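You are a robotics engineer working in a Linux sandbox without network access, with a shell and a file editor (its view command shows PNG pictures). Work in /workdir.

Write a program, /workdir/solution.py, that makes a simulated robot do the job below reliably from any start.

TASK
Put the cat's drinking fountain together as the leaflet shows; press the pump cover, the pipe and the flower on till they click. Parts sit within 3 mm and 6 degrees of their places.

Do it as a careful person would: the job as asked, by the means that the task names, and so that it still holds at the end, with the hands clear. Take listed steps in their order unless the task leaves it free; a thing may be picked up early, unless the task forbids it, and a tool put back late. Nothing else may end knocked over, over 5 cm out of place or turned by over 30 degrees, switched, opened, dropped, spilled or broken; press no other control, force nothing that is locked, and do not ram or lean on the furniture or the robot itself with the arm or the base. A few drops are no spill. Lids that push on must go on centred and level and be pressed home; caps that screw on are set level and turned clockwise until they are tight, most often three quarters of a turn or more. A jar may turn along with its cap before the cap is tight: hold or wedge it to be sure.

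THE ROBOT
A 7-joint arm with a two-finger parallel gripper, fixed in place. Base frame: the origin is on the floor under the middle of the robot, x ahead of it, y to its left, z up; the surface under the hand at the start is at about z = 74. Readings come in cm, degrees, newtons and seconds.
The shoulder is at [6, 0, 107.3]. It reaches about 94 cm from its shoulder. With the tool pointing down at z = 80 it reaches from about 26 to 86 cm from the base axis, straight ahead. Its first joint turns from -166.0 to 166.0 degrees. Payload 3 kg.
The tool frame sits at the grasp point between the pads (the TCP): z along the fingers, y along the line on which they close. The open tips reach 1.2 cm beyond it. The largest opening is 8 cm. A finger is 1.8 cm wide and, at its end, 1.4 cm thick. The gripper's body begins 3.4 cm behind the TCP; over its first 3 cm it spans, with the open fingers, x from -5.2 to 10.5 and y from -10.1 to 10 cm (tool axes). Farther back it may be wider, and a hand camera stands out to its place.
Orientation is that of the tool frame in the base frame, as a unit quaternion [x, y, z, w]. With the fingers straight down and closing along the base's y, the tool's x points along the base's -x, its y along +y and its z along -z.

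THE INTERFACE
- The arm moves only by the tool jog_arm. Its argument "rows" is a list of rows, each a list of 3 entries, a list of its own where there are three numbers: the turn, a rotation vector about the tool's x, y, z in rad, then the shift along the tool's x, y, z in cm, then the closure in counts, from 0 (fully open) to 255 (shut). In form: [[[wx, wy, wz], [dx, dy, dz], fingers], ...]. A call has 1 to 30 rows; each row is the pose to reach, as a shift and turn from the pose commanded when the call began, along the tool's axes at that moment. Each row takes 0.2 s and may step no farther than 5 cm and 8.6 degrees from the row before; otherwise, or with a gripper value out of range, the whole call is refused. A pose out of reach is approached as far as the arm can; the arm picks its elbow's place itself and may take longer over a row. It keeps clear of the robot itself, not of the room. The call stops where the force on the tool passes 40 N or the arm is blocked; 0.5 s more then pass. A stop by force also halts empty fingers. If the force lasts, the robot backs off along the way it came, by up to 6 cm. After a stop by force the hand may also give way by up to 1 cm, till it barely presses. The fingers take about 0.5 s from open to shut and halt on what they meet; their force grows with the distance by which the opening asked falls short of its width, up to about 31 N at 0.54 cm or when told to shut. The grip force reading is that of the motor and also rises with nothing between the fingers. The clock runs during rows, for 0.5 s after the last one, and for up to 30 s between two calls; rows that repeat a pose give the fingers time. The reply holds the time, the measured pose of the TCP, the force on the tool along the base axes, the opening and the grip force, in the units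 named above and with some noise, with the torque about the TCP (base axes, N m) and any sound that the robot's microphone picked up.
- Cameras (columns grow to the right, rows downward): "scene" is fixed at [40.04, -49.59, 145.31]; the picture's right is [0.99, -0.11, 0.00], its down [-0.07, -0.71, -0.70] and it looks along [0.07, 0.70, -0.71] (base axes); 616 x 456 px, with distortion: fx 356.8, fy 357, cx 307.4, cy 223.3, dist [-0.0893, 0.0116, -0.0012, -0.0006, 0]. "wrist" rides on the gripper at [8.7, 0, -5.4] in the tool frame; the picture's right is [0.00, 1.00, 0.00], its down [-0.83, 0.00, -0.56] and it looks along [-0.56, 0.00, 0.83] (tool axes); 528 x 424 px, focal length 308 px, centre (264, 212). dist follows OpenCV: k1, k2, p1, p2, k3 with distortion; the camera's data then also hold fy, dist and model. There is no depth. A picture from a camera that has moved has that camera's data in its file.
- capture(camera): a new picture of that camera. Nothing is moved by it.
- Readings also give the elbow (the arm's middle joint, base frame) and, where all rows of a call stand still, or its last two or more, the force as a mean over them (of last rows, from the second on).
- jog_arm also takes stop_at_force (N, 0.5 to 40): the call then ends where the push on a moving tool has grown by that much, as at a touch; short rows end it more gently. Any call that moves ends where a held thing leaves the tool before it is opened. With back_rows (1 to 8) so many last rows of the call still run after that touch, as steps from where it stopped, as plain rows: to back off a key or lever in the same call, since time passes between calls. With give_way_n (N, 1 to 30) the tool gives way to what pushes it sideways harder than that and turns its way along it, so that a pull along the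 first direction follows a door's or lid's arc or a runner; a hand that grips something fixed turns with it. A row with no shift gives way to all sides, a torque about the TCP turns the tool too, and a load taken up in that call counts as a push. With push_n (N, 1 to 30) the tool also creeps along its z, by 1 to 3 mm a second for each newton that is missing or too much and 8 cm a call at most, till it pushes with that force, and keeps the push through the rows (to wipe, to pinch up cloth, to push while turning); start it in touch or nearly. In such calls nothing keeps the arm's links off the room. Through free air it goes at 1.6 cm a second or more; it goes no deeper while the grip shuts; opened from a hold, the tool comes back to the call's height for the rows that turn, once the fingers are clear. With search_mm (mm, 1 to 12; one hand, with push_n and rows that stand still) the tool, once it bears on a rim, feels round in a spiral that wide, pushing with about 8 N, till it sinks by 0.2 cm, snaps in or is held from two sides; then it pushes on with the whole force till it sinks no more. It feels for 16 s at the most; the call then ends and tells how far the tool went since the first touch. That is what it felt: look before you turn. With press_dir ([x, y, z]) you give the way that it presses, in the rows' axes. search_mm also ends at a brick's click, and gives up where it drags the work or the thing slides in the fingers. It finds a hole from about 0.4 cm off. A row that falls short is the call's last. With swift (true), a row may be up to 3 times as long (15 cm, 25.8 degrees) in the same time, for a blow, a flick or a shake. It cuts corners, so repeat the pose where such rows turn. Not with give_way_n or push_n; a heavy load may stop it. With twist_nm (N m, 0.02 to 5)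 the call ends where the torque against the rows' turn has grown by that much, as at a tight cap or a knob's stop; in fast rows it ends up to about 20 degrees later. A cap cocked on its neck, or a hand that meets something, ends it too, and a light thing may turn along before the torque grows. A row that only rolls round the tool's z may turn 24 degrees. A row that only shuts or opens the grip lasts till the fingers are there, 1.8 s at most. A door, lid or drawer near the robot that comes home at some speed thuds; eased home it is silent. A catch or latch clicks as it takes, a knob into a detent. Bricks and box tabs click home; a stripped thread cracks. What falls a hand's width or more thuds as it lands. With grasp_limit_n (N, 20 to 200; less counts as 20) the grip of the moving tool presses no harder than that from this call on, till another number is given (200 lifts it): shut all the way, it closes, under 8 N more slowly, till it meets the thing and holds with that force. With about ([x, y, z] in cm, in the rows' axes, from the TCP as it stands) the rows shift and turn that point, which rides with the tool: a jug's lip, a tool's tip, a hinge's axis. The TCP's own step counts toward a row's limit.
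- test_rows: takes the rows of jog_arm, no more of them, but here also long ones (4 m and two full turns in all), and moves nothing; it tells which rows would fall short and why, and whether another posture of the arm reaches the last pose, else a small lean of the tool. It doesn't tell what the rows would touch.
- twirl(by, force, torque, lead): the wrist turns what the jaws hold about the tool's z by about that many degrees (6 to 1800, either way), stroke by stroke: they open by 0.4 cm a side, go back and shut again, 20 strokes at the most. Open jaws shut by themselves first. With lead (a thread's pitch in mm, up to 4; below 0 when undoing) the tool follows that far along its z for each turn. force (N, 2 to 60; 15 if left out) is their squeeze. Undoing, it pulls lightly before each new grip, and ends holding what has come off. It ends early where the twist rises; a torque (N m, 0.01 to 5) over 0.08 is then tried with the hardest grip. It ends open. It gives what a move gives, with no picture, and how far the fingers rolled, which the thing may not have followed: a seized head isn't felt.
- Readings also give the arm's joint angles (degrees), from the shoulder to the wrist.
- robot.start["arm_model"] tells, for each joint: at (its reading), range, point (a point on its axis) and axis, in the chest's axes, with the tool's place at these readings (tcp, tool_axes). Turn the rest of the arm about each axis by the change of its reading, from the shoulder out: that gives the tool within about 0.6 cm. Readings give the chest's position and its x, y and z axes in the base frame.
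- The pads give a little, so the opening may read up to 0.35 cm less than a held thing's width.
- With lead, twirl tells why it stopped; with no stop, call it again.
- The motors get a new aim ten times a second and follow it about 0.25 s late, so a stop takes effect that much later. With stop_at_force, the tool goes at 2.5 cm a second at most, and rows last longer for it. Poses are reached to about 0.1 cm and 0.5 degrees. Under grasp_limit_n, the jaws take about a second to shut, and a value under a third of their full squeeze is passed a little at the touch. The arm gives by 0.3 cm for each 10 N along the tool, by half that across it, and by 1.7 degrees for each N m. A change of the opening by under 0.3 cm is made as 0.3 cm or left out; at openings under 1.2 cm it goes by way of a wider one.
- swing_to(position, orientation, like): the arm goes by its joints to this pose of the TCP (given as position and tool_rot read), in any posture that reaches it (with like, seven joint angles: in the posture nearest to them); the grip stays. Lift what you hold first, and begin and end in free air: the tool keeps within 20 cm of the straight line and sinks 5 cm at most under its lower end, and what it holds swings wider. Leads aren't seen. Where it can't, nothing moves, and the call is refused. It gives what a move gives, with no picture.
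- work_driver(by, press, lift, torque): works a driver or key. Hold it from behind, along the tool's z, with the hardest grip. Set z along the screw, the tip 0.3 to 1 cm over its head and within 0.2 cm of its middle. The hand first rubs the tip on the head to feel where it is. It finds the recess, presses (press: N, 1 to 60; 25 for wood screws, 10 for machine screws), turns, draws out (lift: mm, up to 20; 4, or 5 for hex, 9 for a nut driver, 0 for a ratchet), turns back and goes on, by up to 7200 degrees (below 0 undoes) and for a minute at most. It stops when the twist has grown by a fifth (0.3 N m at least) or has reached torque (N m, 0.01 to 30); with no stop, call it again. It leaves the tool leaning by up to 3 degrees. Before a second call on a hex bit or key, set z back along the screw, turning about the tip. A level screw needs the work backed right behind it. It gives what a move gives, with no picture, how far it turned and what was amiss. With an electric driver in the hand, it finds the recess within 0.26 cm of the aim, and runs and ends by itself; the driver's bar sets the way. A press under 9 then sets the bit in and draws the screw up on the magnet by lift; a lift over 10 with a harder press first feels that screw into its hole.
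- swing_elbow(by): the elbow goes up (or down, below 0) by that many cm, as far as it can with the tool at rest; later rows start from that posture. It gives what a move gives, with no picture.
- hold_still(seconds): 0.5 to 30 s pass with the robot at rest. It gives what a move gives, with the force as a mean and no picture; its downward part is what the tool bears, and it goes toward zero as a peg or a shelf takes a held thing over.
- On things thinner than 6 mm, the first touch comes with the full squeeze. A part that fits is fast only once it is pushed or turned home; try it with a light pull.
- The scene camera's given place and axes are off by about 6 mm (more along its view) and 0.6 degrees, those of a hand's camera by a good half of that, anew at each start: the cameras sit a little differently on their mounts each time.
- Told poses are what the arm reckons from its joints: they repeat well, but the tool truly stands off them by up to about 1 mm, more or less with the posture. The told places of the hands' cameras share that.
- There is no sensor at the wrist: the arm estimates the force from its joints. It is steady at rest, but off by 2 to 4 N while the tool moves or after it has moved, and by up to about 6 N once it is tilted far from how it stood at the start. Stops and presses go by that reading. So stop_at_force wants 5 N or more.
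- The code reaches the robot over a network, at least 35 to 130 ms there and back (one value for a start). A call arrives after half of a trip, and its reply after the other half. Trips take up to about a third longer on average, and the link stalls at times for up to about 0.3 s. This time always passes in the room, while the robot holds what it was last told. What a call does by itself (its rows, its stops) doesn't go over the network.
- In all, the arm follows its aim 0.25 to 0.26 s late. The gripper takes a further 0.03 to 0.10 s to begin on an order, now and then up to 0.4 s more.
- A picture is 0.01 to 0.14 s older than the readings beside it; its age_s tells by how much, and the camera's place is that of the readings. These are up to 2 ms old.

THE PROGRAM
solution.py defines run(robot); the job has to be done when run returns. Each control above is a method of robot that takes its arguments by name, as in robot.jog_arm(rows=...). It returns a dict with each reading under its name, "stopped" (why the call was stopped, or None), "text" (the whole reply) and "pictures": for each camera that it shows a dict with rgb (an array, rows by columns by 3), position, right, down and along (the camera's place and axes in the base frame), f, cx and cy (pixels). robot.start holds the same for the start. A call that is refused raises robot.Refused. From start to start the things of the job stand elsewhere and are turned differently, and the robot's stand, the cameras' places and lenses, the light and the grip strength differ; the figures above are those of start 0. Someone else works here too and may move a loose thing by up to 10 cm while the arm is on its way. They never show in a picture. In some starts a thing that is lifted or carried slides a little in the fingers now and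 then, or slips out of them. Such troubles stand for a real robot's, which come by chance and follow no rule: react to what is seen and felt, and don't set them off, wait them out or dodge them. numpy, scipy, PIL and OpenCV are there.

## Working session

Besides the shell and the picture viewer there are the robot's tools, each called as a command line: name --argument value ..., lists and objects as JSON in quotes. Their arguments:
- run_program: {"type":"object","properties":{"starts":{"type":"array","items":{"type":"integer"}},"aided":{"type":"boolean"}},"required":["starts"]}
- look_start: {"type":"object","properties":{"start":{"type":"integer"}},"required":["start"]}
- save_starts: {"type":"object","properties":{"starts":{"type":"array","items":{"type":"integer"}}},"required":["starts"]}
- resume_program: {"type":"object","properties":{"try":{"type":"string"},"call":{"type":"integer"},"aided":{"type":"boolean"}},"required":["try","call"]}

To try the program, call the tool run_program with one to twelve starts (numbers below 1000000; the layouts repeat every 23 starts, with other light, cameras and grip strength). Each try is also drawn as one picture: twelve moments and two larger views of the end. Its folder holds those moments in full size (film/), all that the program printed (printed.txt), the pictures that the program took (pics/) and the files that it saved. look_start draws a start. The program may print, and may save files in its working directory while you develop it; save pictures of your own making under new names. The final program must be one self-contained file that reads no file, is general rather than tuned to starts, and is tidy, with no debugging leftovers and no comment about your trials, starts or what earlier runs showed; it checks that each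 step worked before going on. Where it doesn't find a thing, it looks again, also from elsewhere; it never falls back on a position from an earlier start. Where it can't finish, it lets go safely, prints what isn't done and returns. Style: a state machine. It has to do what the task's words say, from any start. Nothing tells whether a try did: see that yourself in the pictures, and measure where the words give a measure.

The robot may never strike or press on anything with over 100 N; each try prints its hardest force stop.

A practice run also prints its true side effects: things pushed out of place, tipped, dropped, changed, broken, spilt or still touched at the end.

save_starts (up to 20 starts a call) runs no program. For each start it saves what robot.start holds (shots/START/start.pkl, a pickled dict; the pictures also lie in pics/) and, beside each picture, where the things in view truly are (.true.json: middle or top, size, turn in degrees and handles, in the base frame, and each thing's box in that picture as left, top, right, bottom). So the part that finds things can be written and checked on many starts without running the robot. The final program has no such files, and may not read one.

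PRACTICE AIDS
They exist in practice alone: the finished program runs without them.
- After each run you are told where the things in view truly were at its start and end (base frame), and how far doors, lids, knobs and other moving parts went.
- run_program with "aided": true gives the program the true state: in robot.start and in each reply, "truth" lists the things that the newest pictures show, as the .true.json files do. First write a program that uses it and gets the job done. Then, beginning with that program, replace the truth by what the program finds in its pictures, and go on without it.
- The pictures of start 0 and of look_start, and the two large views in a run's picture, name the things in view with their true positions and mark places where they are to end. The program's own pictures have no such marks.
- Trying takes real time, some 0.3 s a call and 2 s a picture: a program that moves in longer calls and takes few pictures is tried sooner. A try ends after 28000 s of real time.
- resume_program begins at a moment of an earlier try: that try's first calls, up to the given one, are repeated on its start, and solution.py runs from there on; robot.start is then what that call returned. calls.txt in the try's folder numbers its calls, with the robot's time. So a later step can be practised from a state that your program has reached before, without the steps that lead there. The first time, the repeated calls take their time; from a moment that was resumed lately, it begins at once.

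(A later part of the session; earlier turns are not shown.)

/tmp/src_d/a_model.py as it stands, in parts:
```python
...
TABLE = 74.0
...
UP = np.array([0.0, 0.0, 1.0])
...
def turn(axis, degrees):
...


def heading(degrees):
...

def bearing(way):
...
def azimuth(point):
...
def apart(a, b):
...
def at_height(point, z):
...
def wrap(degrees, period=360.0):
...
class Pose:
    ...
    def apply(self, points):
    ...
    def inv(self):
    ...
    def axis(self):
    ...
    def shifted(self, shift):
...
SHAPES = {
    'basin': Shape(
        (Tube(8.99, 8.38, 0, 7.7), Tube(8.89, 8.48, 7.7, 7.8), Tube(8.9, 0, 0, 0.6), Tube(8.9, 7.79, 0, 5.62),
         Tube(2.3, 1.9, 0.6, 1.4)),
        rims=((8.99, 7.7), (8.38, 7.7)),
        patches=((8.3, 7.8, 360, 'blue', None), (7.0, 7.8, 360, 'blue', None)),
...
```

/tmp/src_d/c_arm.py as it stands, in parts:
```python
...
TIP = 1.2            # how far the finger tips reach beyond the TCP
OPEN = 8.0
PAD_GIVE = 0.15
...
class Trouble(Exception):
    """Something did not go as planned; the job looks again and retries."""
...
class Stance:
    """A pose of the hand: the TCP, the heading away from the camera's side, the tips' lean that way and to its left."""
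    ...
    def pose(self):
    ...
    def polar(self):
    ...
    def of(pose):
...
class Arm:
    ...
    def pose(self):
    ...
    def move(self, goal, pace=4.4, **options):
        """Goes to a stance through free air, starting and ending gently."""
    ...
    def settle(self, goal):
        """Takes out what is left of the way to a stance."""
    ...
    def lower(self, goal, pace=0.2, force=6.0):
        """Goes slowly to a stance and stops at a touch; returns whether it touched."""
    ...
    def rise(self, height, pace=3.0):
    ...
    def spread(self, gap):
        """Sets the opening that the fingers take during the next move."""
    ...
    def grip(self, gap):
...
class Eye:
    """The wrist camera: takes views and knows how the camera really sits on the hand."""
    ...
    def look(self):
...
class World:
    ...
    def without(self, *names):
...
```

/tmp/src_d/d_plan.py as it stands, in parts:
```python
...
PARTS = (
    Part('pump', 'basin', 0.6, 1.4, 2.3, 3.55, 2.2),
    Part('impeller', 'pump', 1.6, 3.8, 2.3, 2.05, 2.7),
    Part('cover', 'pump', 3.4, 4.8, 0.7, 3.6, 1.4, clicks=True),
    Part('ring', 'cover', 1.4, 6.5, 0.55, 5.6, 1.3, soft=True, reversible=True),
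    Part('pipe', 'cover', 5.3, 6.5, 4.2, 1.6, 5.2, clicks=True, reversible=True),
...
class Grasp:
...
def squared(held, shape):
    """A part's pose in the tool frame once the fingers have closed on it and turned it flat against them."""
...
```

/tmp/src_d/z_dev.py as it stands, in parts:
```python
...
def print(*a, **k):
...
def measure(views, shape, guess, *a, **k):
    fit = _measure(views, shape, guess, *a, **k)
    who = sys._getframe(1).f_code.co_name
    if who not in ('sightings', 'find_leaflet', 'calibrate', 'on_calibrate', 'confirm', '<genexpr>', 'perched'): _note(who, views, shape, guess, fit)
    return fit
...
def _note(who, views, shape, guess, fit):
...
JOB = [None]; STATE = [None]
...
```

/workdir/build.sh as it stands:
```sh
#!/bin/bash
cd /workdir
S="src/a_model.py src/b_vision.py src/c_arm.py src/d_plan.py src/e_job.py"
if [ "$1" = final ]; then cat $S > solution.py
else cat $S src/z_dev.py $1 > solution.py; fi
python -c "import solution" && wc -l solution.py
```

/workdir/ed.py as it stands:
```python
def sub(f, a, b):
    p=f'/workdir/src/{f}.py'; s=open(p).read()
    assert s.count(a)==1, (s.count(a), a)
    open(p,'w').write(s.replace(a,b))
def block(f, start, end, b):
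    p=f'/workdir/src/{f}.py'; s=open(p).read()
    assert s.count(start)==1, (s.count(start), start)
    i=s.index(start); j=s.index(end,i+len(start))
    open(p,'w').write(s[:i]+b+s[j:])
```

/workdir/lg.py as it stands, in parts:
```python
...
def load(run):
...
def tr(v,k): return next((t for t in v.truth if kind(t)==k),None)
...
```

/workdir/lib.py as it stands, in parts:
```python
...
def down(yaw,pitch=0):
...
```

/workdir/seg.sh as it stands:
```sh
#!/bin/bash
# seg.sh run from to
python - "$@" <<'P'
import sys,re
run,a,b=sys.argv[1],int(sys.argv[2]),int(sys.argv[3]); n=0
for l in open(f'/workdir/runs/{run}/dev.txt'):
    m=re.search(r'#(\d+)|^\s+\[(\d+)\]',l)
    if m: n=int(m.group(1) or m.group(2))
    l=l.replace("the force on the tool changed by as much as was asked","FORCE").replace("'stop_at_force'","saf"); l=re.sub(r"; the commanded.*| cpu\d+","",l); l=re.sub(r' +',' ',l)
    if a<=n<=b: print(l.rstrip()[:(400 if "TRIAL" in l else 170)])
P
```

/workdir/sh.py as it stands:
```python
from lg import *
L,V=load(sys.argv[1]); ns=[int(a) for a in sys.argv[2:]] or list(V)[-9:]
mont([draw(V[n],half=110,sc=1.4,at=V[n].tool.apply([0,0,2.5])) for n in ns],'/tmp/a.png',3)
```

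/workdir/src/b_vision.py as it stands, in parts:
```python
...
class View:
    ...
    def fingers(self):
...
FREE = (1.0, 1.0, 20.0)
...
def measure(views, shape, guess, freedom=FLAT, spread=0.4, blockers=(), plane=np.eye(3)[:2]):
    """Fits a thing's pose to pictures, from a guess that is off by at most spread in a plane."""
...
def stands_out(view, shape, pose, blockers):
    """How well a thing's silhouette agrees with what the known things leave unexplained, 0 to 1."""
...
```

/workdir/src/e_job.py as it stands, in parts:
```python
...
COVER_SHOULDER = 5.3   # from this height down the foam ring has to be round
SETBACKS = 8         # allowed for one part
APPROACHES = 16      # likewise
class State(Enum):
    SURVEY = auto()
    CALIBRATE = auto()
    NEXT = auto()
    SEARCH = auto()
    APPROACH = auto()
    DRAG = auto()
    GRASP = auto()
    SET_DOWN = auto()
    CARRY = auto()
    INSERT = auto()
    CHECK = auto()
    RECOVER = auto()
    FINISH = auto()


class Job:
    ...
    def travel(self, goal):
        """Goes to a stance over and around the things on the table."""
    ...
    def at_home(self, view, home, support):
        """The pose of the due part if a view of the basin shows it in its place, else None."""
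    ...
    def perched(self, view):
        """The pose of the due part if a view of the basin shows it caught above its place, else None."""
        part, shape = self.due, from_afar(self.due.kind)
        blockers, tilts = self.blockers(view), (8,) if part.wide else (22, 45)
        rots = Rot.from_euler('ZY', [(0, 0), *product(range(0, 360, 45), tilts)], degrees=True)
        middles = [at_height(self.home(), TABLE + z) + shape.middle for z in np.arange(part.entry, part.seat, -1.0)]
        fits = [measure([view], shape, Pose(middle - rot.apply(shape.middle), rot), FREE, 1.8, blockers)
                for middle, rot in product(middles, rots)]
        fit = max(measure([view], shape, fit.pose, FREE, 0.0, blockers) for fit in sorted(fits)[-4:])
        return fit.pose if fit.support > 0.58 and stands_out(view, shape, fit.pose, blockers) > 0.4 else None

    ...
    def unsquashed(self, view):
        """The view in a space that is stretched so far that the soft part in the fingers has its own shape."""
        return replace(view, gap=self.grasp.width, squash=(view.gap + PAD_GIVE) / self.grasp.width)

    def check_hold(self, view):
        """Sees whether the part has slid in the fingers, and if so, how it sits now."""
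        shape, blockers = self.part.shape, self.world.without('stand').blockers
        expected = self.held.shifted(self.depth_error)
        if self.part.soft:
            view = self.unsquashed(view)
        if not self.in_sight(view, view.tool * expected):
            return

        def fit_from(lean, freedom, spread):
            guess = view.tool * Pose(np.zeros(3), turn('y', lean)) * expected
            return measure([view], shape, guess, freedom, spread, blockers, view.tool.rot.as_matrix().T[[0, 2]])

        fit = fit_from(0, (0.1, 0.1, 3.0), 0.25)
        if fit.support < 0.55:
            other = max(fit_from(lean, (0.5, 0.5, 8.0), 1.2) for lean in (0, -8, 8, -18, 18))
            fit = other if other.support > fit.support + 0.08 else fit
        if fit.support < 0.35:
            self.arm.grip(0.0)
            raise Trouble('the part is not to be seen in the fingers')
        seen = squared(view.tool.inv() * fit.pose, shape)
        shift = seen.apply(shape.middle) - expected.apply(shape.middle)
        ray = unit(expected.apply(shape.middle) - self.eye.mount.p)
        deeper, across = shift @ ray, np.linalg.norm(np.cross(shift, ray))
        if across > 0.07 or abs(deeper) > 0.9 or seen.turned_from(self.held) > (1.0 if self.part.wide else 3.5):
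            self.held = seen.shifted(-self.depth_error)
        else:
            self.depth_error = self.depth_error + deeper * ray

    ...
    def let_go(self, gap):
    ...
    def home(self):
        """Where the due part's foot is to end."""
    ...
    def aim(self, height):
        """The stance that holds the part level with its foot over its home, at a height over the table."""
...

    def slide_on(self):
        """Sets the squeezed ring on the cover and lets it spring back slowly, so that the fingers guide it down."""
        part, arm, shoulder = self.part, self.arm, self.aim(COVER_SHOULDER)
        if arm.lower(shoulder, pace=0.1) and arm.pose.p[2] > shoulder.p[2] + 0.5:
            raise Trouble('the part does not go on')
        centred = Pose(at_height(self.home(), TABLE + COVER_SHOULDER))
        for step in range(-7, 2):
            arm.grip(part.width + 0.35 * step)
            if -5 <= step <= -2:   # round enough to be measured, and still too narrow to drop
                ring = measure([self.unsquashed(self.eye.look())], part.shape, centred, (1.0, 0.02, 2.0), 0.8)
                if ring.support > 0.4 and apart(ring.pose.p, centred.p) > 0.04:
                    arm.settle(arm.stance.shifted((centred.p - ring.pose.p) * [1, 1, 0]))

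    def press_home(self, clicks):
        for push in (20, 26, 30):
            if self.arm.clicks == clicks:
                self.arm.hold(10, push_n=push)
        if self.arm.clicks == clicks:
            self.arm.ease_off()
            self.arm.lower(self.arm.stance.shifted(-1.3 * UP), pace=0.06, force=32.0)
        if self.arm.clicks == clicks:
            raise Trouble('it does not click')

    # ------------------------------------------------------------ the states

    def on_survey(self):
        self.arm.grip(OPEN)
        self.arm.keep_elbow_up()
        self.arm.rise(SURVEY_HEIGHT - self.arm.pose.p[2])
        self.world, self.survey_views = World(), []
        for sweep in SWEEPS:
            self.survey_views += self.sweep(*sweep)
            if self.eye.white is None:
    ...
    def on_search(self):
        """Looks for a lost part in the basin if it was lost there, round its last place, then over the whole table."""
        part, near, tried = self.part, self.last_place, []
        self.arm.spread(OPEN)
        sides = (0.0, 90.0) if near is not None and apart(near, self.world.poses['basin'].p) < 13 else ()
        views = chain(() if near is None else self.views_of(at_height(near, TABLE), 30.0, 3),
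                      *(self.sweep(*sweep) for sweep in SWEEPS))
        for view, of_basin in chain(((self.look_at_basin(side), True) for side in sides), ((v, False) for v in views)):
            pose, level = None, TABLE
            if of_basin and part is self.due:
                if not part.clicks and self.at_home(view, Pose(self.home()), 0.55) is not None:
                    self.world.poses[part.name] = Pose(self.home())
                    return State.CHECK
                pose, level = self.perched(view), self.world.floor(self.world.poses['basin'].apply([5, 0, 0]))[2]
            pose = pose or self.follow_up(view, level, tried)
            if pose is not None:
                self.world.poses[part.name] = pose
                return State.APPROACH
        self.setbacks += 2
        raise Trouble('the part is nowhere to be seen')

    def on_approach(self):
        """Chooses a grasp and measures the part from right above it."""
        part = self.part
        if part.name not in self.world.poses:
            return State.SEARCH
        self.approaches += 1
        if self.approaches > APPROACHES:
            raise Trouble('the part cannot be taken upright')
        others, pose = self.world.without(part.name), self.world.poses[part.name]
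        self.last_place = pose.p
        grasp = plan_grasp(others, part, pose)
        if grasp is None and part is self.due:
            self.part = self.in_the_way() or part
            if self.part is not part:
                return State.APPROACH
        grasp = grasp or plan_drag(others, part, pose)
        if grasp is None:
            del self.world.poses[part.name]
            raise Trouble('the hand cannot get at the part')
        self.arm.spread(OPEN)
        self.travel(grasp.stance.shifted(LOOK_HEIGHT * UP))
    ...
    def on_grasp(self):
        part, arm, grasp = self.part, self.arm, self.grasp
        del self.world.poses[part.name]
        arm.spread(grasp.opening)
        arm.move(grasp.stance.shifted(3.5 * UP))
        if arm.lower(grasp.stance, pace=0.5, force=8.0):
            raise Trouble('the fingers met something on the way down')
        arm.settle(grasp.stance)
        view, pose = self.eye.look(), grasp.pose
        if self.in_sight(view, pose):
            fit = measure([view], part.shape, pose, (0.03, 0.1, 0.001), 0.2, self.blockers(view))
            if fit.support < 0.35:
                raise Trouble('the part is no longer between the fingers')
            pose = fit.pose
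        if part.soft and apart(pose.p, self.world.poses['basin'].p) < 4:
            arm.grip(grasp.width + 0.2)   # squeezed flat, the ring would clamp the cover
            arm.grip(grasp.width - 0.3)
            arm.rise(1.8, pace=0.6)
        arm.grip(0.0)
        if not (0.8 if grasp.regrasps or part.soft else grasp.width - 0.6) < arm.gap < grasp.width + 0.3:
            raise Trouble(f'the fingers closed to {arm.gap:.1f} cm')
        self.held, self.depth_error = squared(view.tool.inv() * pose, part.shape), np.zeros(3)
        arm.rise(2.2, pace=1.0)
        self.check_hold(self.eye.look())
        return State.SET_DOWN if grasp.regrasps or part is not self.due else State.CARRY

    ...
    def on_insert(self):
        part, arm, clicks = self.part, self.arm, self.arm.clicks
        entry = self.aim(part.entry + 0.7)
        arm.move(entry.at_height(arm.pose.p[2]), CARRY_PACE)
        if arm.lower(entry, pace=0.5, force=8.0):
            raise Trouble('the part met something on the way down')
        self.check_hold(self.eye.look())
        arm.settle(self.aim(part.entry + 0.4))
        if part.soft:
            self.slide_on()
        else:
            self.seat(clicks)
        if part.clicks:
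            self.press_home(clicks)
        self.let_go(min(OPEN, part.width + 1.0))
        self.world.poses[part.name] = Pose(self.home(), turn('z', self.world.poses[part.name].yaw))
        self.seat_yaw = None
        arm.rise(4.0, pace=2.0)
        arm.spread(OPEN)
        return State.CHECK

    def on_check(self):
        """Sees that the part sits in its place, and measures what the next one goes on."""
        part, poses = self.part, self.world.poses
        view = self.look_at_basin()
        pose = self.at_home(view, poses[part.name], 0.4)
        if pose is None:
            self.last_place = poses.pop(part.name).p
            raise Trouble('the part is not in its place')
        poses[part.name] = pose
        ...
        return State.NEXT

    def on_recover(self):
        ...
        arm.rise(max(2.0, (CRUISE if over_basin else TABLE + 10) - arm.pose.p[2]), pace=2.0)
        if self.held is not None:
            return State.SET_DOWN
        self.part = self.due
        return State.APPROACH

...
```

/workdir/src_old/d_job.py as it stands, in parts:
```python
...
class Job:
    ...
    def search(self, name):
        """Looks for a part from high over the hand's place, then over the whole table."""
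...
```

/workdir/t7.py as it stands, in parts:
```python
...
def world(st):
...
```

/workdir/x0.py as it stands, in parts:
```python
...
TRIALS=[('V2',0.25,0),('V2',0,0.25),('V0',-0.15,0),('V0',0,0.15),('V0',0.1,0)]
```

```bash
cd /workdir; python - <<'P'
from ed import *
block('e_job','    def slide_on(self):','    def press_home','''    def slide_on(self):
        """Lets the squeezed ring spring back on top of the cover, and guides it down in the lightest of grips."""
        part, arm, shoulder = self.part, self.arm, self.aim(COVER_SHOULDER)
        if arm.lower(shoulder, pace=0.1) and arm.pose.p[2] > shoulder.p[2] + 0.5:
            raise Trouble('the part does not go on')
        for gap in RING_GRIP - 0.38 * np.arange(7)[::-1]:
            arm.grip(gap)
        foot = at_height(self.home(), TABLE + COVER_SHOULDER + 0.15)
        for _ in range(2):
            view = self.unsquashed(self.eye.look())
            fit = max(self.fit_in_hand(view, self.held, lean, (0.5, 0.5, 8.0), 0.8) for lean in SLIP_LEANS)
            if fit.support < 0.4:
                return
            self.held = squared(view.tool.inv() * fit.pose, part.shape)
            stance = Stance(foot, self.seat_yaw, np.clip(bearing(-self.held.axis[[2, 0]]), -11, 11))
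            arm.settle(stance.shifted(foot + part.shape.middle - (stance.pose * self.held).apply(part.shape.middle)))
        arm.lower(arm.stance.shifted(-1.8 * UP), pace=0.1, force=9.0)

''')
sub('e_job','''        def fit_from(lean, freedom, spread):
            guess = view.tool * Pose(np.zeros(3), turn('y', lean)) * expected
            return measure([view], shape, guess, freedom, spread, blockers, view.tool.rot.as_matrix().T[[0, 2]])

        fit = fit_from(0, (0.1, 0.1, 3.0), 0.25)
        if fit.support < 0.55:
            other = max(fit_from(lean, (0.5, 0.5, 8.0), 1.2) for lean in (0, -8, 8, -18, 18))
''','''        fit = self.fit_in_hand(view, expected, 0, (0.1, 0.1, 3.0), 0.25)
        if fit.support < 0.55:
            other = max(self.fit_in_hand(view, expected, lean, (0.5, 0.5, 8.0), 1.2) for lean in SLIP_LEANS)
''')
sub('e_job','''            return

        fit = self.fit_in_hand''','''            return
        fit = self.fit_in_hand''')
sub('e_job','''    def check_hold(self, view):
        """Sees whether the part has slid in the fingers, and if so, how it sits now."""
        shape, blockers = self.part.shape, self.world.without('stand').blockers
        expected = self.held.shifted(self.depth_error)
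''','''    def fit_in_hand(self, view, held, lean, freedom, spread):
        """Measures the part from a guess that it has pivoted between the fingers by a lean."""
        guess = view.tool * Pose(np.zeros(3), turn('y', lean)) * held
        return measure([view], self.part.shape, guess, freedom, spread, self.world.without('stand').blockers,
                       view.tool.rot.as_matrix().T[[0, 2]])

    def check_hold(self, view):
        """Sees whether the part has slid in the fingers, and if so, how it sits now."""
        shape, expected = self.part.shape, self.held.shifted(self.depth_error)
''')
sub('e_job','SETBACKS = 8 ','RING_GRIP = 5.38       # the opening at which it is round enough and still held\nSLIP_LEANS = (0, -8, 8, -18, 18)\nSETBACKS = 8 ')
sub('z_dev',"'<genexpr>', 'perched'): _note(who,","'<genexpr>', 'perched') and sys._getframe(2).f_code.co_name != '<genexpr>': _note(who,")
P
grep -n "on_approach ring" runs/039_start24/dev.txt | head -1; grep -n "on_approach ring" runs/039_start11/dev.txt | head -1;  grep -n "on_approach ring" runs/039_start27/dev.txt | head -1
cat > xb.py <<'P'
CAP = 700
ROW = []
def truth_of(v, k): return next((t for t in v.truth if k in t['name']), None)
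_look2 = Eye.look
WATCH = [False]
def look2(self):
    v = _look2(self); r = truth_of(v, 'ring')
    if WATCH[0] and r: ROW.append(f"g{v.gap:.2f} L{Stance.of(v.tool).lean:.0f} t{r['tilt']} {np.round(turn('z', -Stance.of(v.tool).yaw).apply(np.subtract(r['centre'], at_height(_home(JOB[0]), 80.4))), 1).tolist()}".replace(', ', ','))
    return v
Eye.look = look2
_slide, _home = Job.slide_on, Job.home
ERR = [np.zeros(3)]
Job.home = lambda self: _home(self) + ERR[0]
def slide_on(self):
    arm = self.arm
    while TRIALS:
        ex, ey = TRIALS.pop(0)
        ERR[0] = turn('z', self.seat_yaw).apply([ex, ey, 0])
        try:
            arm.settle(self.aim(COVER_SHOULDER + 0.5)); WATCH[0] = True
            _slide(self); self.eye.look()
        finally:
            WATCH[0] = False; ERR[0] = np.zeros(3)
            print('TRIAL', ex, ey, ' | '.join(ROW)); ROW[:] = []
        if not TRIALS: return
        arm.rise(2.2, pace=0.4); arm.grip(0.0)
        arm.move(replace(arm.stance, lean=0.0))
        view = self.unsquashed(self.eye.look())
        fit = max(self.fit_in_hand(view, self.held, lean, (0.5, 0.5, 8.0), 0.8) for lean in SLIP_LEANS)
        self.held = squared(view.tool.inv() * fit.pose, self.part.shape); self.depth_error = np.zeros(3)
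        if arm.gap < 1: raise Trouble('lost')
    _slide(self)
Job.slide_on = slide_on
_next = Job.on_next
Job.on_next = lambda self: State.FINISH if 'ring' in self.placed else _next(self)
P
python mkres.py 039_start24 145; cp x0.py xa24.py; (cat xa24.py xb.py; echo "TRIALS=[(0,0),(0,0),(0.15,0),(-0.15,0),(0,0.1),(0,-0.1),(0.25,0),(-0.25,0),(0,0)]") > x0.py; ./build.sh x0.py
```

```text
78:on_approach ring #145 t233 cpu14
67:on_approach ring #153 t278 cpu51
65:on_approach ring #121 t192 cpu12
on_approach ['pump', 'impeller', 'cover']
2150 solution.py
```

resume_program --try "039_start24" --call 145 --aided true

```text
start 24: the program ran to its end; ended at 297 s after 50 calls; force stops 0; side effects: none; picture: runs/040_start24/film.png
truly, at the start (base frame, cm): fountain basin middle [52.1, 29.8, 77.9], turned -58.0 degrees; fountain pump middle [48.2, 76.8, 75.6], turned 114.0 degrees; pump impeller middle [53.9, 64.3, 75.6], turned 107.0 degrees; foam ring middle [21.8, 45.1, 75.1], turned 39.0 degrees; filter tray middle [62.5, 10.4, 75.0], turned 119.0 degrees; carbon filter middle [72.1, -4.7, 74.7], turned -158.0 degrees; carbon filter middle [77.9, 13.2, 74.7], turned 44.0 degrees; drinking dish middle [42.5, 48.8, 75.4], turned -56.0 degrees; pump cover middle [72.2, 24.7, 75.5], turned -1.0 degrees; riser pipe middle [31.6, 64.3, 77.7], turned -71.0 degrees; flower spout middle [50.7, -0.3, 75.2], turned -46.0 degrees
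truly, at the end (base frame, cm): fountain basin middle [52.1, 29.8, 77.9], turned -58.0 degrees; foam ring middle [52.1, 29.9, 76.5], turned 1.0 degrees; filter tray middle [62.5, 10.4, 75.0], turned 119.0 degrees; carbon filter middle [72.1, -4.7, 74.7], turned -158.0 degrees; carbon filter middle [77.9, 13.2, 74.7], turned 44.0 degrees; drinking dish middle [42.5, 48.8, 75.4], turned -56.0 degrees; pump cover middle [52.0, 29.9, 79.0], turned 6.0 degrees; riser pipe middle [31.6, 64.3, 77.7], turned -71.0 degrees; flower spout middle [50.7, -0.3, 75.2], turned -46.0 degrees; leaflet middle [85.3, 40.3, 87.3], turned -63.0 degrees
#45 ring: lost | #50 Not done: pipe, tray, filter 1, filter 2, dish, flower
```

```bash
cd /workdir; grep TRIAL runs/$(ls runs | tail -1)/dev.txt
```

```text
TRIAL 0 0 g5.33 L0 t7 [-0.0,0.1,-0.7] | g5.32 L0 t0 [0.0,0.1,-3.9] | g5.32 L0 t0 [0.0,0.1,-3.9]
```

```bash
cd /workdir; python - <<'P'
from ed import *
block('e_job','    def slide_on(self):','    def press_home','''    def slide_on(self):
        """Lets the squeezed ring spring back on top of the cover bit by bit, keeping it level, till it slides down."""
        arm, shoulder = self.arm, self.aim(COVER_SHOULDER)
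        if arm.lower(shoulder, pace=0.1) and arm.pose.p[2] > shoulder.p[2] + 0.5:
            raise Trouble('the part does not go on')
        for gap in np.arange(3.05, 4.5, 0.35):
            arm.grip(gap)
        for gap, depth in ((4.8, 0.05), (5.15, 0.4)):
            arm.grip(gap)
            if self.level_ring() and self.level_ring():
                arm.lower(arm.stance.shifted(-(0.1 + depth) * UP), pace=0.05, force=9.0)
        for gap in (5.55, 5.95):
            arm.grip(gap)

    def level_ring(self):
        """Holds the ring level and centred just over the cover; returns whether it shows in the fingers."""
        view, shape = self.unsquashed(self.eye.look()), self.part.shape
        fit = max(self.fit_in_hand(view, self.held, lean, (0.5, 0.5, 8.0), 0.8) for lean in SLIP_LEANS)
        if fit.support > 0.45:
            self.held = squared(view.tool.inv() * fit.pose, shape)
            middle = at_height(self.home(), TABLE + COVER_SHOULDER + 0.1) + shape.middle
            stance = Stance(middle, self.seat_yaw, np.clip(bearing(-self.held.axis[[2, 0]]), -14, 14))
            self.arm.settle(stance.shifted(middle - (stance.pose * self.held).apply(shape.middle)))
        return fit.support > 0.45

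''')
sub('e_job','RING_GRIP = 5.38       # the opening at which it is round enough and still held\n','')
P
cat > xb.py <<'P'
CAP = 500
ROW = []
def truth_of(v, k): return next((t for t in v.truth if k in t['name']), None)
_look2 = Eye.look
WATCH = [False]
def look2(self):
    v = _look2(self); r = truth_of(v, 'ring')
    if WATCH[0] and r: ROW.append(f"g{v.gap:.2f} L{Stance.of(v.tool).lean:.0f} t{r['tilt']} {np.round(turn('z', -Stance.of(v.tool).yaw).apply(np.subtract(r['centre'], at_height(_home(JOB[0]), 80.4))), 1).tolist()}".replace(', ', ','))
    return v
Eye.look = look2
_grip = Arm.grip
def grip(self, gap):
    if WATCH[0] and gap > 5.4: JOB[0].eye.look()
    _grip(self, gap)
Arm.grip = grip
_slide, _home = Job.slide_on, Job.home
ERR = [np.zeros(3)]
Job.home = lambda self: _home(self) + ERR[0]
def slide_on(self):
    ex, ey = TRIALS.pop(0) if TRIALS else (0, 0)
    ERR[0] = turn('z', self.seat_yaw).apply([ex, ey, 0])
    try:
        self.arm.settle(self.aim(COVER_SHOULDER + 0.5)); WATCH[0] = True
        _slide(self); self.eye.look()
    finally:
        WATCH[0] = False; ERR[0] = np.zeros(3)
        print('TRIAL', ex, ey, ' | '.join(ROW)); ROW[:] = []
Job.slide_on = slide_on
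_next = Job.on_next
Job.on_next = lambda self: State.FINISH if 'ring' in self.placed else _next(self)
P
(cat xa24.py xb.py; echo "TRIALS=[(0.25,0),(0,0.18),(-0.2,0),(0.15,0.08)]") > x0.py; ./build.sh x0.py
```

```text
2151 solution.py
```

resume_program --try "039_start24" --call 145 --aided true

```text
start 24: the program ran to its end; ended at 425 s after 143 calls; force stops 0; side effects: none; picture: runs/041_start24/film.png
truly, at the start (base frame, cm): fountain basin middle [52.1, 29.8, 77.9], turned -58.0 degrees; fountain pump middle [48.2, 76.8, 75.6], turned 114.0 degrees; pump impeller middle [53.9, 64.3, 75.6], turned 107.0 degrees; foam ring middle [21.8, 45.1, 75.1], turned 39.0 degrees; filter tray middle [62.5, 10.4, 75.0], turned 119.0 degrees; carbon filter middle [72.1, -4.7, 74.7], turned -158.0 degrees; carbon filter middle [77.9, 13.2, 74.7], turned 44.0 degrees; drinking dish middle [42.5, 48.8, 75.4], turned -56.0 degrees; pump cover middle [72.2, 24.7, 75.5], turned -1.0 degrees; riser pipe middle [31.6, 64.3, 77.7], turned -71.0 degrees; flower spout middle [50.7, -0.3, 75.2], turned -46.0 degrees
truly, at the end (base frame, cm): fountain basin middle [52.1, 29.8, 77.9], turned -58.0 degrees; fountain pump middle [52.1, 29.7, 76.2], turned 84.0 degrees; foam ring middle [52.0, 29.8, 76.5], turned -1.0 degrees; filter tray middle [62.5, 10.4, 75.0], turned 119.0 degrees; carbon filter middle [72.1, -4.7, 74.7], turned -158.0 degrees; carbon filter middle [77.9, 13.2, 74.7], turned 44.0 degrees; drinking dish middle [42.5, 48.8, 75.4], turned -56.0 degrees; pump cover middle [52.1, 29.7, 79.0], turned 5.0 degrees; riser pipe middle [31.6, 64.3, 77.7], turned -71.0 degrees; flower spout middle [50.7, -0.3, 75.2], turned -46.0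 degrees; leaflet middle [85.3, 40.3, 87.3], turned -63.0 degrees
#61 ring: the part is not in its place | #143 Not done: pipe, tray, filter 1, filter 2, dish, flower
```

```bash
cd /workdir; grep TRIAL runs/$(ls runs | tail -1)/dev.txt
```

```text
TRIAL 0.25 0 g4.83 L0 t18 [0.7,0.0,-0.1] | g4.83 L14 t4 [0.2,0.0,0.0] | g5.15 L14 t28 [0.7,0.0,-0.5] | g5.14 L14 t28 [1.0,-0.0,-0.1] | g5.14 L14 t29 [1.0,-0.0,-0.5] | g5.54 L14 t49 [1.1,0.0,-0.9] | g5.94 L14 t49 [1.1,0.0,-0.9]
TRIAL 0 0.18 g4.80 L0 t2 [-0.1,0.2,-0.1] | g4.80 L-0 t3 [-0.1,0.2,0.1] | g5.11 L-0 t7 [-0.2,0.2,-0.1] | g5.11 L-4 t6 [-0.3,0.2,0.3] | g5.24 L-4 t6 [-0.3,0.2,-0.3] | g5.54 L-4 t0 [-0.1,0.1,-3.9] | g5.94 L-4 t0 [-0.1,0.1,-3.9]
```

```bash
cd /workdir; python - <<'P'
import re,glob,collections
D=collections.defaultdict(list)
for f in sorted(glob.glob('runs/0[2-4]*/dev.txt')):
    for l in open(f):
        m=re.search(r'at_home (\w+) sup ([\d.]+).*?(err \[([^\]]*)\] ttilt (\d+))?\s*$',l)
        if m:
            ok = m.group(3) is None or (abs(float(m.group(4).split()[2]))<0.6 and int(m.group(5))%180<5)
            D[m.group(1),'ok' if m.group(3) and ok else 'bad' if m.group(3) else '?'].append(float(m.group(2)))
for k in sorted(D): v=sorted(D[k]); print(k,len(v),v[:5],v[-3:])
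P
```

```text
('cover', 'ok') 15 [0.9, 0.92, 0.93, 0.93, 0.94] [0.96, 0.96, 0.97]
('dish', 'ok') 6 [1.0, 1.0, 1.0, 1.0, 1.0] [1.0, 1.0, 1.0]
('filter', 'ok') 11 [0.53, 0.61, 0.63, 0.65, 0.65] [0.76, 0.79, 0.8]
('flower', 'ok') 6 [0.83, 0.84, 0.85, 0.85, 0.87] [0.85, 0.87, 0.89]
('impeller', 'ok') 15 [0.63, 0.66, 0.67, 0.67, 0.68] [0.75, 0.75, 0.76]
('pipe', 'ok') 5 [0.94, 0.95, 0.95, 0.96, 0.96] [0.95, 0.96, 0.96]
('pump', 'ok') 17 [0.61, 0.62, 0.63, 0.64, 0.65] [0.73, 0.74, 0.74]
('ring', 'bad') 166 [0.07, 0.08, 0.08, 0.08, 0.08] [0.48, 0.49, 0.5]
('ring', 'ok') 12 [0.67, 0.69, 0.75, 0.76, 0.76] [0.82, 0.83, 0.86]
('tray', 'ok') 5 [0.9, 0.9, 0.9, 0.94, 0.94] [0.9, 0.94, 0.94]
```

```bash
cd /workdir; python - <<'P'
from ed import *
block('e_job','    def slide_on(self):','    def press_home','''    def slide_on(self):
        """Sets the squeezed ring on the cover and lets it spring back bit by bit, till it is round and slides down."""
        part, arm, shoulder = self.part, self.arm, self.aim(COVER_SHOULDER)
        if arm.lower(shoulder, pace=0.1) and arm.pose.p[2] > shoulder.p[2] + 0.5:
            raise Trouble('the part does not go on')
        centred = Pose(at_height(self.home(), TABLE + COVER_SHOULDER))
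        for step in range(-7, 2):
            arm.grip(part.width + 0.35 * step)
            if step in (-4, -3):   # round enough to be measured, and still too narrow to drop
                ring = measure([self.unsquashed(self.eye.look())], part.shape, centred, (1.0, 0.02, 2.0), 0.8)
                if ring.support > 0.4:
                    arm.settle(arm.stance.shifted((centred.p - ring.pose.p) * [1, 1, 0]))

    def level_ring(self, height):
        """Holds the ring level and centred, with its foot at a height over the table."""
        shape = self.part.shape
        middle = at_height(self.home(), TABLE + height) + shape.middle
        stance = Stance(middle, self.arm.stance.yaw, np.clip(bearing(-self.held.axis[[2, 0]]), -BASIN_LEAN, BASIN_LEAN))
        self.arm.move(stance.shifted(middle - (stance.pose * self.held).apply(shape.middle)), pace=0.3)

''')
sub('e_job','SETBACKS = 8 ','RING_PINCH = (1.3, 5.3)   # the height of the tips and the opening at which it is held and still round enough\nBASIN_LEAN = 12.0    # as far as the hand can lean in the basin\nSETBACKS = 8 ')
sub('e_job',"    CHECK = auto()\n","    RESEAT = auto()\n    CHECK = auto()\n")
sub('e_job','''        self.last_place = pose.p
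        grasp = plan_grasp''','''        self.last_place = pose.p
        if part.soft and part is self.due and apart(pose.apply(part.shape.middle), self.home()) < 2.0:
            return State.RESEAT
        grasp = plan_grasp''')
sub('e_job','''        if part.soft and apart(pose.p, self.world.poses['basin'].p) < 4:
            arm.grip(grasp.width + 0.2)   # squeezed flat, the ring would clamp the cover
            arm.grip(grasp.width - 0.3)
            arm.rise(1.8, pace=0.6)
''','')
sub('e_job','''    def on_check(self):''','''    def on_reseat(self):
        """Takes the ring, which has caught askew on the cover, so lightly that it stays round, and slides it on."""
        part, arm = self.part, self.arm
        pose, (tips, gap) = self.world.poses.pop(part.name), RING_PINCH
        yaw = azimuth(pose.p) + wrap(bearing(pose.axis) - azimuth(pose.p), 180)
        lean = -np.sign(pose.axis @ heading(yaw)) * min(pose.tilt, BASIN_LEAN)
        arm.spread(part.width + 1.6)
        self.travel(Stance(pose.apply(tips * UP) + (TIP + 3.0) * UP, yaw, lean))
        view = self.eye.look()
        fit = measure([view], part.shape, pose, FREE, 0.5, self.blockers(view))
        if fit.support < 0.5:
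            raise Trouble('the part has moved')
        arm.lower(Stance(fit.pose.apply(tips * UP) + TIP * UP, yaw, lean), pace=0.4, force=8.0)
        arm.grip(gap + 0.5)
        arm.grip(gap)
        self.held = squared(arm.pose.inv() * fit.pose, part.shape)
        arm.rise(max(0.5, TABLE + COVER_SHOULDER - fit.pose.p[2]), pace=0.3)
        self.level_ring(COVER_SHOULDER + 0.5)
        view = self.unsquashed(self.eye.look())
        fit = max(self.fit_in_hand(view, self.held, lean, (0.5, 0.5, 8.0), 0.8) for lean in SLIP_LEANS)
        if fit.support > 0.45:
            self.held = squared(view.tool.inv() * fit.pose, part.shape)
            self.level_ring(COVER_SHOULDER + 0.2)
            arm.lower(arm.stance.shifted(-1.5 * UP), pace=0.1)
        return self.leave_at_home()

    def on_check(self):''')
sub('e_job','''        self.let_go(min(OPEN, part.width + 1.0))
        self.world.poses[part.name] = Pose(self.home(), turn('z', self.world.poses[part.name].yaw))
        self.seat_yaw = None
        arm.rise(4.0, pace=2.0)
        arm.spread(OPEN)
        return State.CHECK
''','''        self.leave_at_home()
        return State.CHECK
''')
sub('e_job','        return self.leave_at_home()\n','        self.leave_at_home()\n        return State.CHECK\n')
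sub('e_job','''    # ------------------------------------------------------------ the states
''','''    def leave_at_home(self):
        part = self.part
        self.let_go(min(OPEN, part.width + 1.0))
        self.world.poses[part.name] = Pose(self.home(), turn('z', self.world.poses[part.name].yaw))
        self.seat_yaw = None
        self.arm.rise(4.0, pace=2.0)
        self.arm.spread(OPEN)

    # ------------------------------------------------------------ the states
''')
sub('e_job',"gap=self.grasp.width, squash=(view.gap + PAD_GIVE) / self.grasp.width)","gap=self.grasp.width, squash=(view.gap + PAD_GIVE) / self.grasp.width)")
sub('e_job',"self.at_home(view, poses[part.name], 0.4)","self.at_home(view, poses[part.name], SURE if part.soft else 0.4)")
sub('e_job',"Pose(self.home()), 0.55)","Pose(self.home()), SURE)")
sub('e_job',"fit.support > 0.58 and","fit.support > SURE and")
sub('e_job','SETBACKS = 8 ','SURE = 0.57          # the support that a fit needs where the hand has not felt the part to be there\nSETBACKS = 8 ')
P
cat > xb.py <<'P'
CAP = 400
ROW = []
def truth_of(v, k): return next((t for t in v.truth if k in t['name']), None)
_look2 = Eye.look
WATCH = [False]
def look2(self):
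    v = _look2(self); r = truth_of(v, 'ring')
    if WATCH[0] and r: ROW.append(f"g{v.gap:.2f} L{Stance.of(v.tool).lean:.0f} t{r['tilt']} {np.round(turn('z', -Stance.of(v.tool).yaw).apply(np.subtract(r['centre'], at_height(_home(JOB[0]), 80.4))), 1).tolist()}".replace(', ', ','))
    return v
Eye.look = look2
def _after(name):
    f = getattr(Arm, name)
    def g(self, *a, **k):
        r = f(self, *a, **k)
        if WATCH[0]: JOB[0].eye.look()
        return r
    setattr(Arm, name, g)
for _n in ('rise', 'lower'): _after(_n)
_home = Job.home
ERR = [np.zeros(3)]
Job.home = lambda self: _home(self) + ERR[0]
def _trial(name, watch):
    f = getattr(Job, name)
    def g(self):
        ex, ey = TRIALS.pop(0) if TRIALS else (0, 0)
        ERR[0] = turn('z', azimuth(_home(self))).apply([ex, ey, 0]); WATCH[0] = watch
        try: return f(self)
        finally:
            WATCH[0] = False; ERR[0] = np.zeros(3)
            print('TRIAL', name, ex, ey, ' | '.join(ROW)); ROW[:] = []
    setattr(Job, name, g)
_trial('slide_on', False); _trial('on_reseat', True)
_next = Job.on_next
Job.on_next = lambda self: State.FINISH if 'ring' in self.placed else _next(self)
P
(cat xa24.py xb.py; echo "TRIALS=[(0.25,0),(0.25,0),(0,0.18),(-0.2,0),(0.15,0.08)]") > x0.py; ./build.sh x0.py
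```

```text
2183 solution.py
```

resume_program --try "039_start24" --call 145 --aided true

```text
start 24: the program ran to its end; ended at 501 s after 158 calls; force stops 0; side effects: none; picture: runs/042_start24/film.png
truly, at the start (base frame, cm): fountain basin middle [52.1, 29.8, 77.9], turned -58.0 degrees; fountain pump middle [48.2, 76.8, 75.6], turned 114.0 degrees; pump impeller middle [53.9, 64.3, 75.6], turned 107.0 degrees; foam ring middle [21.8, 45.1, 75.1], turned 39.0 degrees; filter tray middle [62.5, 10.4, 75.0], turned 119.0 degrees; carbon filter middle [72.1, -4.7, 74.7], turned -158.0 degrees; carbon filter middle [77.9, 13.2, 74.7], turned 44.0 degrees; drinking dish middle [42.5, 48.8, 75.4], turned -56.0 degrees; pump cover middle [72.2, 24.7, 75.5], turned -1.0 degrees; riser pipe middle [31.6, 64.3, 77.7], turned -71.0 degrees; flower spout middle [50.7, -0.3, 75.2], turned -46.0 degrees
truly, at the end (base frame, cm): fountain basin middle [52.1, 29.8, 77.9], turned -58.0 degrees; fountain pump middle [52.0, 29.8, 76.2], turned 89.0 degrees; foam ring middle [52.0, 29.8, 76.5], turned 4.0 degrees; filter tray middle [62.5, 10.4, 75.0], turned 119.0 degrees; carbon filter middle [72.1, -4.7, 74.7], turned -158.0 degrees; carbon filter middle [77.9, 13.2, 74.7], turned 44.0 degrees; drinking dish middle [42.5, 48.8, 75.4], turned -56.0 degrees; pump cover middle [52.0, 29.8, 79.0], turned 10.0 degrees; riser pipe middle [31.6, 64.3, 77.7], turned -71.0 degrees; flower spout middle [50.7, -0.3, 75.2], turned -46.0 degrees; leaflet middle [85.3, 40.3, 87.3], turned -63.0 degrees
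#46 ring: the part is not in its place | #113 ring: the part is nowhere to be seen | #135 ring: the part is not in its place | #158 Not done: pipe, tray, filter 1, filter 2, dish, flower
```

```bash
cd /workdir; grep TRIAL runs/$(ls runs | tail -1)/dev.txt
```

```text
TRIAL slide_on 0.25 0 
TRIAL on_reseat 0.25 0 g7.15 L-12 t51 [1.2,0.0,-0.9] | g7.15 L-12 t51 [1.2,0.0,-0.9] | g5.26 L-12 t50 [1.2,0.0,-0.4] | g5.29 L12 t22 [0.3,0.1,0.3] | g5.32 L12 t27 [0.4,0.0,-0.7] | g6.59 L12 t36 [0.6,0.2,-0.8]
TRIAL on_reseat 0 0.18 g7.20 L-12 t36 [0.7,0.1,-0.8] | g7.20 L-12 t36 [0.7,0.1,-0.8] | g5.31 L-12 t35 [0.7,0.1,-0.2] | g5.31 L12 t10 [0.0,0.3,0.5] | g5.35 L12 t7 [-0.1,0.2,-1.3] | g6.55 L12 t0 [-0.1,0.1,-3.9]
```

```bash
cd /workdir; cat > t24.py <<'P'
from lg import *
import glob
for run in sys.argv[1:]:
    L,V=load(run); mem=None
    for n,v in V.items():
        if v.state in('on_check','on_survey') and v.step in('cover','pump'): mem=v
        r=tr(v,'ring')
        if v.step=='ring' and v.state in('on_search','on_check') and r and abs(v.tool.p[2]-88)<0.3 and r['centre'][2]>78:
            j=Job.__new__(Job); j.world=v.world.without('ring'); j.placed=['pump','impeller','cover']; j.part=PARTS[3]; j.held=None
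            if np.linalg.norm(mem.tool.p-v.tool.p)<0.6 and (mem.tool.rot.inv()*v.tool.rot).magnitude()<0.03: v.before=mem
            part, shape = j.due, SHAPES['ring']; blockers=j.blockers(v)
            rots = Rot.from_euler('ZY', [(0, 0), *product(range(0, 360, 45), (22,45))], degrees=True)
            middles = [at_height(j.home(), TABLE + z) + shape.middle for z in np.arange(part.entry, part.seat, -1.0)]
            fits = [measure([v], shape, Pose(middle - rot.apply(shape.middle), rot), FREE, 1.8, blockers) for middle, rot in product(middles, rots)]
            fit = max(measure([v], shape, fit.pose, FREE, 0.0, blockers) for fit in sorted(fits)[-4:])
            print(run,n,'tw%.0f'%Stance.of(v.tool).polar[3],'true',r['tilt'],'fit %.0f sup %.2f out %.2f'%(fit.pose.tilt,fit.support,stands_out(v,shape,fit.pose,blockers)),fit.pose.apply(shape.middle)-r['centre'])
P
python t24.py 042_start24 041_start24 039_start11 039_start27
```

```text
Traceback (most recent call last):
  File "/workdir/t24.py", line 10, in <module>
    if np.linalg.norm(mem.tool.p-v.tool.p)<0.6 and (mem.tool.rot.inv()*v.tool.rot).magnitude()<0.03: v.before=mem
                      ^^^^^^^^
AttributeError: 'NoneType' object has no attribute 'tool'
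```

```bash
cd /workdir; sed -i "s/if v.state in('on_check','on_survey') and v.step in('cover','pump'): mem=v/if v.state in('on_check',None) and v.step in('cover','pump'): mem=v/" t24.py; python t24.py 042_start24 041_start24 039_start11 039_start27
```

```text
042_start24 46 tw-0 true 51 fit 52 sup 0.52 out 0.71 [-0.12 -0.46  1.12]
042_start24 49 tw0 true 51 fit 48 sup 0.42 out 0.52 [-0.65 -0.42 -2.92]
042_start24 51 tw86 true 51 fit 31 sup 0.49 out 1.00 [-0.79  0.22 -2.97]
042_start24 116 tw-0 true 51 fit 51 sup 0.76 out 0.68 [ 0.04 -0.02  0.08]
042_start24 135 tw0 true 36 fit 36 sup 0.93 out 0.75 [ 0.07 -0.04  0.02]
042_start24 138 tw0 true 36 fit 36 sup 0.91 out 0.76 [ 0.07 -0.04  0.04]
041_start24 61 tw-0 true 49 fit 49 sup 0.83 out 0.69 [ 0.08 -0.    0.03]
041_start24 64 tw0 true 49 fit 49 sup 0.79 out 0.72 [ 0.08 -0.01  0.02]
039_start11 203 tw0 true 37 fit 37 sup 0.92 out 0.61 [0.1  0.04 0.1 ]
039_start27 171 tw0 true 26 fit 26 sup 0.91 out 0.75 [ 0.02 -0.06  0.09]
039_start27 174 tw-0 true 26 fit 26 sup 0.88 out 0.75 [-0.01 -0.07  0.11]
039_start27 263 tw0 true 14 fit 15 sup 0.96 out 0.58 [-0.04 -0.02  0.07]
039_start27 267 tw-0 true 14 fit 14 sup 0.93 out 0.58 [-0.05 -0.04  0.08]
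```

```bash
cd /workdir; python - <<'P'
from ed import *
block('e_job','        blockers, tilts = self.blockers(view), (8,)','        fit = max(measure([view], shape, fit.pose, FREE, 0.0','''        blockers, (tilts, spread) = self.blockers(view), ((8,), 1.8) if part.wide else ((15, 32, 50), 0.7)
        rots = Rot.from_euler('ZY', [(0, 0), *product(range(0, 360, 30), tilts)], degrees=True)
        feet = [at_height(self.home(), TABLE + z) for z in np.arange(part.entry, part.seat, -0.7)[:5]]
        fits = [measure([view], shape, Pose(foot, rot), FREE, spread, blockers) for foot, rot in product(feet, rots)]
''')
s=open('t24.py').read()
i=s.index("            part, shape = j.due"); 
s=s[:i]+'''            t=time.time(); p=j.perched(v)
            print(run,n,'true',r['tilt'],None if p is None else ('%.0f'%p.tilt,p.apply([0,0,1.1])-r['centre']),'%.1f'%(time.time()-t))
'''
open('t24.py','w').write(s)
P
python t24.py 042_start24 041_start24 039_start11 039_start27 039_start24 039_start3 039_start6
```

```text
042_start24 46 true 51 ('51', array([ 0.07, -0.04,  0.07])) 8.5
042_start24 49 true 51 ('51', array([ 0.05, -0.04,  0.09])) 8.1
042_start24 51 true 51 ('51', array([ 0.09, -0.03,  0.04])) 8.1
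042_start24 116 true 51 ('51', array([ 0.05, -0.02,  0.08])) 8.0
042_start24 135 true 36 ('36', array([ 0.07, -0.04,  0.02])) 8.4
042_start24 138 true 36 ('36', array([ 0.07, -0.04,  0.04])) 8.2
041_start24 61 true 49 ('49', array([ 0.08, -0.  ,  0.03])) 8.1
041_start24 64 true 49 ('49', array([ 0.09, -0.01,  0.02])) 8.3
039_start11 203 true 37 ('38', array([0.1 , 0.04, 0.1 ])) 8.2
039_start27 171 true 26 ('26', array([ 0.02, -0.06,  0.09])) 7.8
039_start27 174 true 26 ('26', array([-0.01, -0.07,  0.11])) 7.5
039_start27 263 true 14 ('15', array([-0.04, -0.02,  0.07])) 7.7
039_start27 267 true 14 ('14', array([-0.05, -0.04,  0.08])) 7.8
039_start24 198 true 17 ('17', array([ 0.03, -0.04,  0.02])) 7.9
039_start24 201 true 17 ('17', array([ 0.05, -0.04,  0.04])) 7.9
039_start24 268 true 20 ('20', array([0.08, 0.01, 0.07])) 7.9
039_start24 271 true 20 ('20', array([0.08, 0.01, 0.05])) 8.0
039_start24 332 true 12 ('12', array([ 0.03, -0.04,  0.06])) 8.0
039_start24 335 true 12 ('11', array([ 0.03, -0.06,  0.04])) 8.1
039_start3 155 true 29 ('30', array([ 0.02,  0.02, -0.04])) 8.0
039_start3 158 true 29 ('30', array([ 0.02,  0.02, -0.03])) 7.9
039_start6 151 true 15 ('15', array([0.08, 0.  , 0.05])) 7.6
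039_start6 154 true 15 ('15', array([ 0.08, -0.01,  0.06])) 7.6
```

```bash
cd /workdir; python - <<'P'
from ed import *
sub('e_job','''        arm.lower(Stance(fit.pose.apply(tips * UP) + TIP * UP, yaw, lean), pace=0.4, force=8.0)
''','''        self.grasp = Grasp(Stance(fit.pose.apply(tips * UP) + TIP * UP, yaw, lean), fit.pose, part.width, arm.gap)
        arm.lower(self.grasp.stance, pace=0.4, force=8.0)
''')
sub('e_job','''        if self.held is not None:
            return State.SET_DOWN
''','''        if self.held is not None:
            arm.grip(0.0)
            return State.SET_DOWN
''')
P
./seg.sh 039_start10 52 90 | cut -c1-150; python sh.py 039_start10 59 65 70 75 81 86
```

```text
 [52] basin_shift basin sup 0.93 d [ 0.02 -0.03 -0. ] tilt 0.0 tool [ 3.53 -0.04 14.01] err [-0.04 -0.14 -0. ] ttilt 0
 [52] at_home pump sup 0.68 d [-0.12 -0.02 0. ] tilt 0.0 tool [ 3.65 0. 13.41] err [-0.06 -0.16 -0.02] ttilt 0
on_next pump #52 t93
on_approach impeller #52 t93
 [55] on_find impeller sup 0.71 d [-0.02 -0.13 0. ] tilt 0.0 tool [ 5.54 -0.13 11.83] err [ 0.09 -0.1 0. ] ttilt 0
on_grasp impeller #55 t99 grasp [ 85.56 48.56 77.06 -25. 25. 0. ] n1
 #57 t104 {saf: 8.0} [62.58, 64.12, 77.1] F[-2.3, 0.4, -0.8] gap 3.2 0.0 []
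 [61] on_grasp impeller sup 0.33 d [-0.19 -0.22 -0.02] tilt 0.0 tool [ 1.43 -0.17 2.77] err [-5.7 -1.32 0.68] ttilt 80
impeller: the part is no longer between the fingers
on_recover impeller #61 t108
on_approach impeller #62 t110
on_search impeller #62 t110
 [64] recognise impeller sup 0.52 d [2.2 0.51 0.65] tilt 80.0 tool [-13.88 -4.37 20.16] err [-0.04 -0.1 0.03] ttilt 80
 [66] on_find impeller sup 0.68 d [ 0.04 -0.04 0. ] tilt 80.0 tool [-3.06 -1.08 11.54] err [-0.01 -0.12 0.03] ttilt 80
on_approach impeller #66 t116
impeller: the hand cannot get at the part
on_recover impeller #66 t116
on_approach impeller #67 t121
on_search impeller #67 t121
 [69] recognise impeller sup 0.57 d [2.65 0.59 0.65] tilt 80.0 tool [-8.17 0.09 20.2 ] err [-0.05 -0.14 0.03] ttilt 80
 [69] recognise impeller sup 0.57 d [0.71 0.32 0.65] tilt 80.0 tool [-8.17 0.09 20.2 ] err [-0.05 -0.14 0.03] ttilt 80
 [71] on_find impeller sup 0.62 d [ 0.03 -0.04 0. ] tilt 80.0 tool [-3.09 -0.98 11.53] err [-0.03 -0.14 0.03] ttilt 80
on_approach impeller #71 t127
impeller: the hand cannot get at the part
on_recover impeller #71 t127
on_approach impeller #72 t131
on_search impeller #72 t131
 [74] recognise impeller sup 0.58 d [2.59 0.55 0.65] tilt 80.0 tool [-8.03 0.04 20.22] err [-0.11 -0.08 0.03] ttilt 80
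 [74] recognise impeller sup 0.57 d [0.69 0.3 0.65] tilt 80.0 tool [-8.12 0.04 20.24] err [-0.03 -0.09 0.03] ttilt 80
 [76] on_find impeller sup 0.60 d [ 0.07 -0.01 0. ] tilt 80.0 tool [-3.12 -1.02 11.55] err [-0.02 -0.15 0.03] ttilt 80
 [76] recognise impeller sup 0.59 d [1.63 0.26 0.65] tilt 80.0 tool [-3.13 -1.02 11.56] err [-0.02 -0.14 0.03] ttilt 80
on_approach impeller #76 t137
impeller: the hand cannot get at the part
on_recover impeller #76 t137
on_approach impeller #77 t143
on_search impeller #77 t143
 [79] recognise impeller sup 0.60 d [2.16 0.53 0.65] tilt 80.0 tool [-8.18 -0.07 20.19] err [-0. -0.08 0.03] ttilt 80
 [81] recognise impeller sup 0.48 d [2.98 0.42 0.65] tilt 80.0 tool [-7.92 -0.03 20.13] err [-0.14 -0.07 0.03] ttilt 80
 [87] recognise impeller sup 0.61 d [1.71 0.31 0.65] tilt 80.0 tool [-8.37 0.16 20.2 ] err [ 0.08 -0.11 0.03] ttilt 80Traceback (most recent call last):
  File "/workdir/sh.py", line 3, in <module>
    mont([draw(V[n],half=110,sc=1.4,at=V[n].tool.apply([0,0,2.5])) for n in ns],'/tmp/a.png',3)
               ~^^^
KeyError: 59
```

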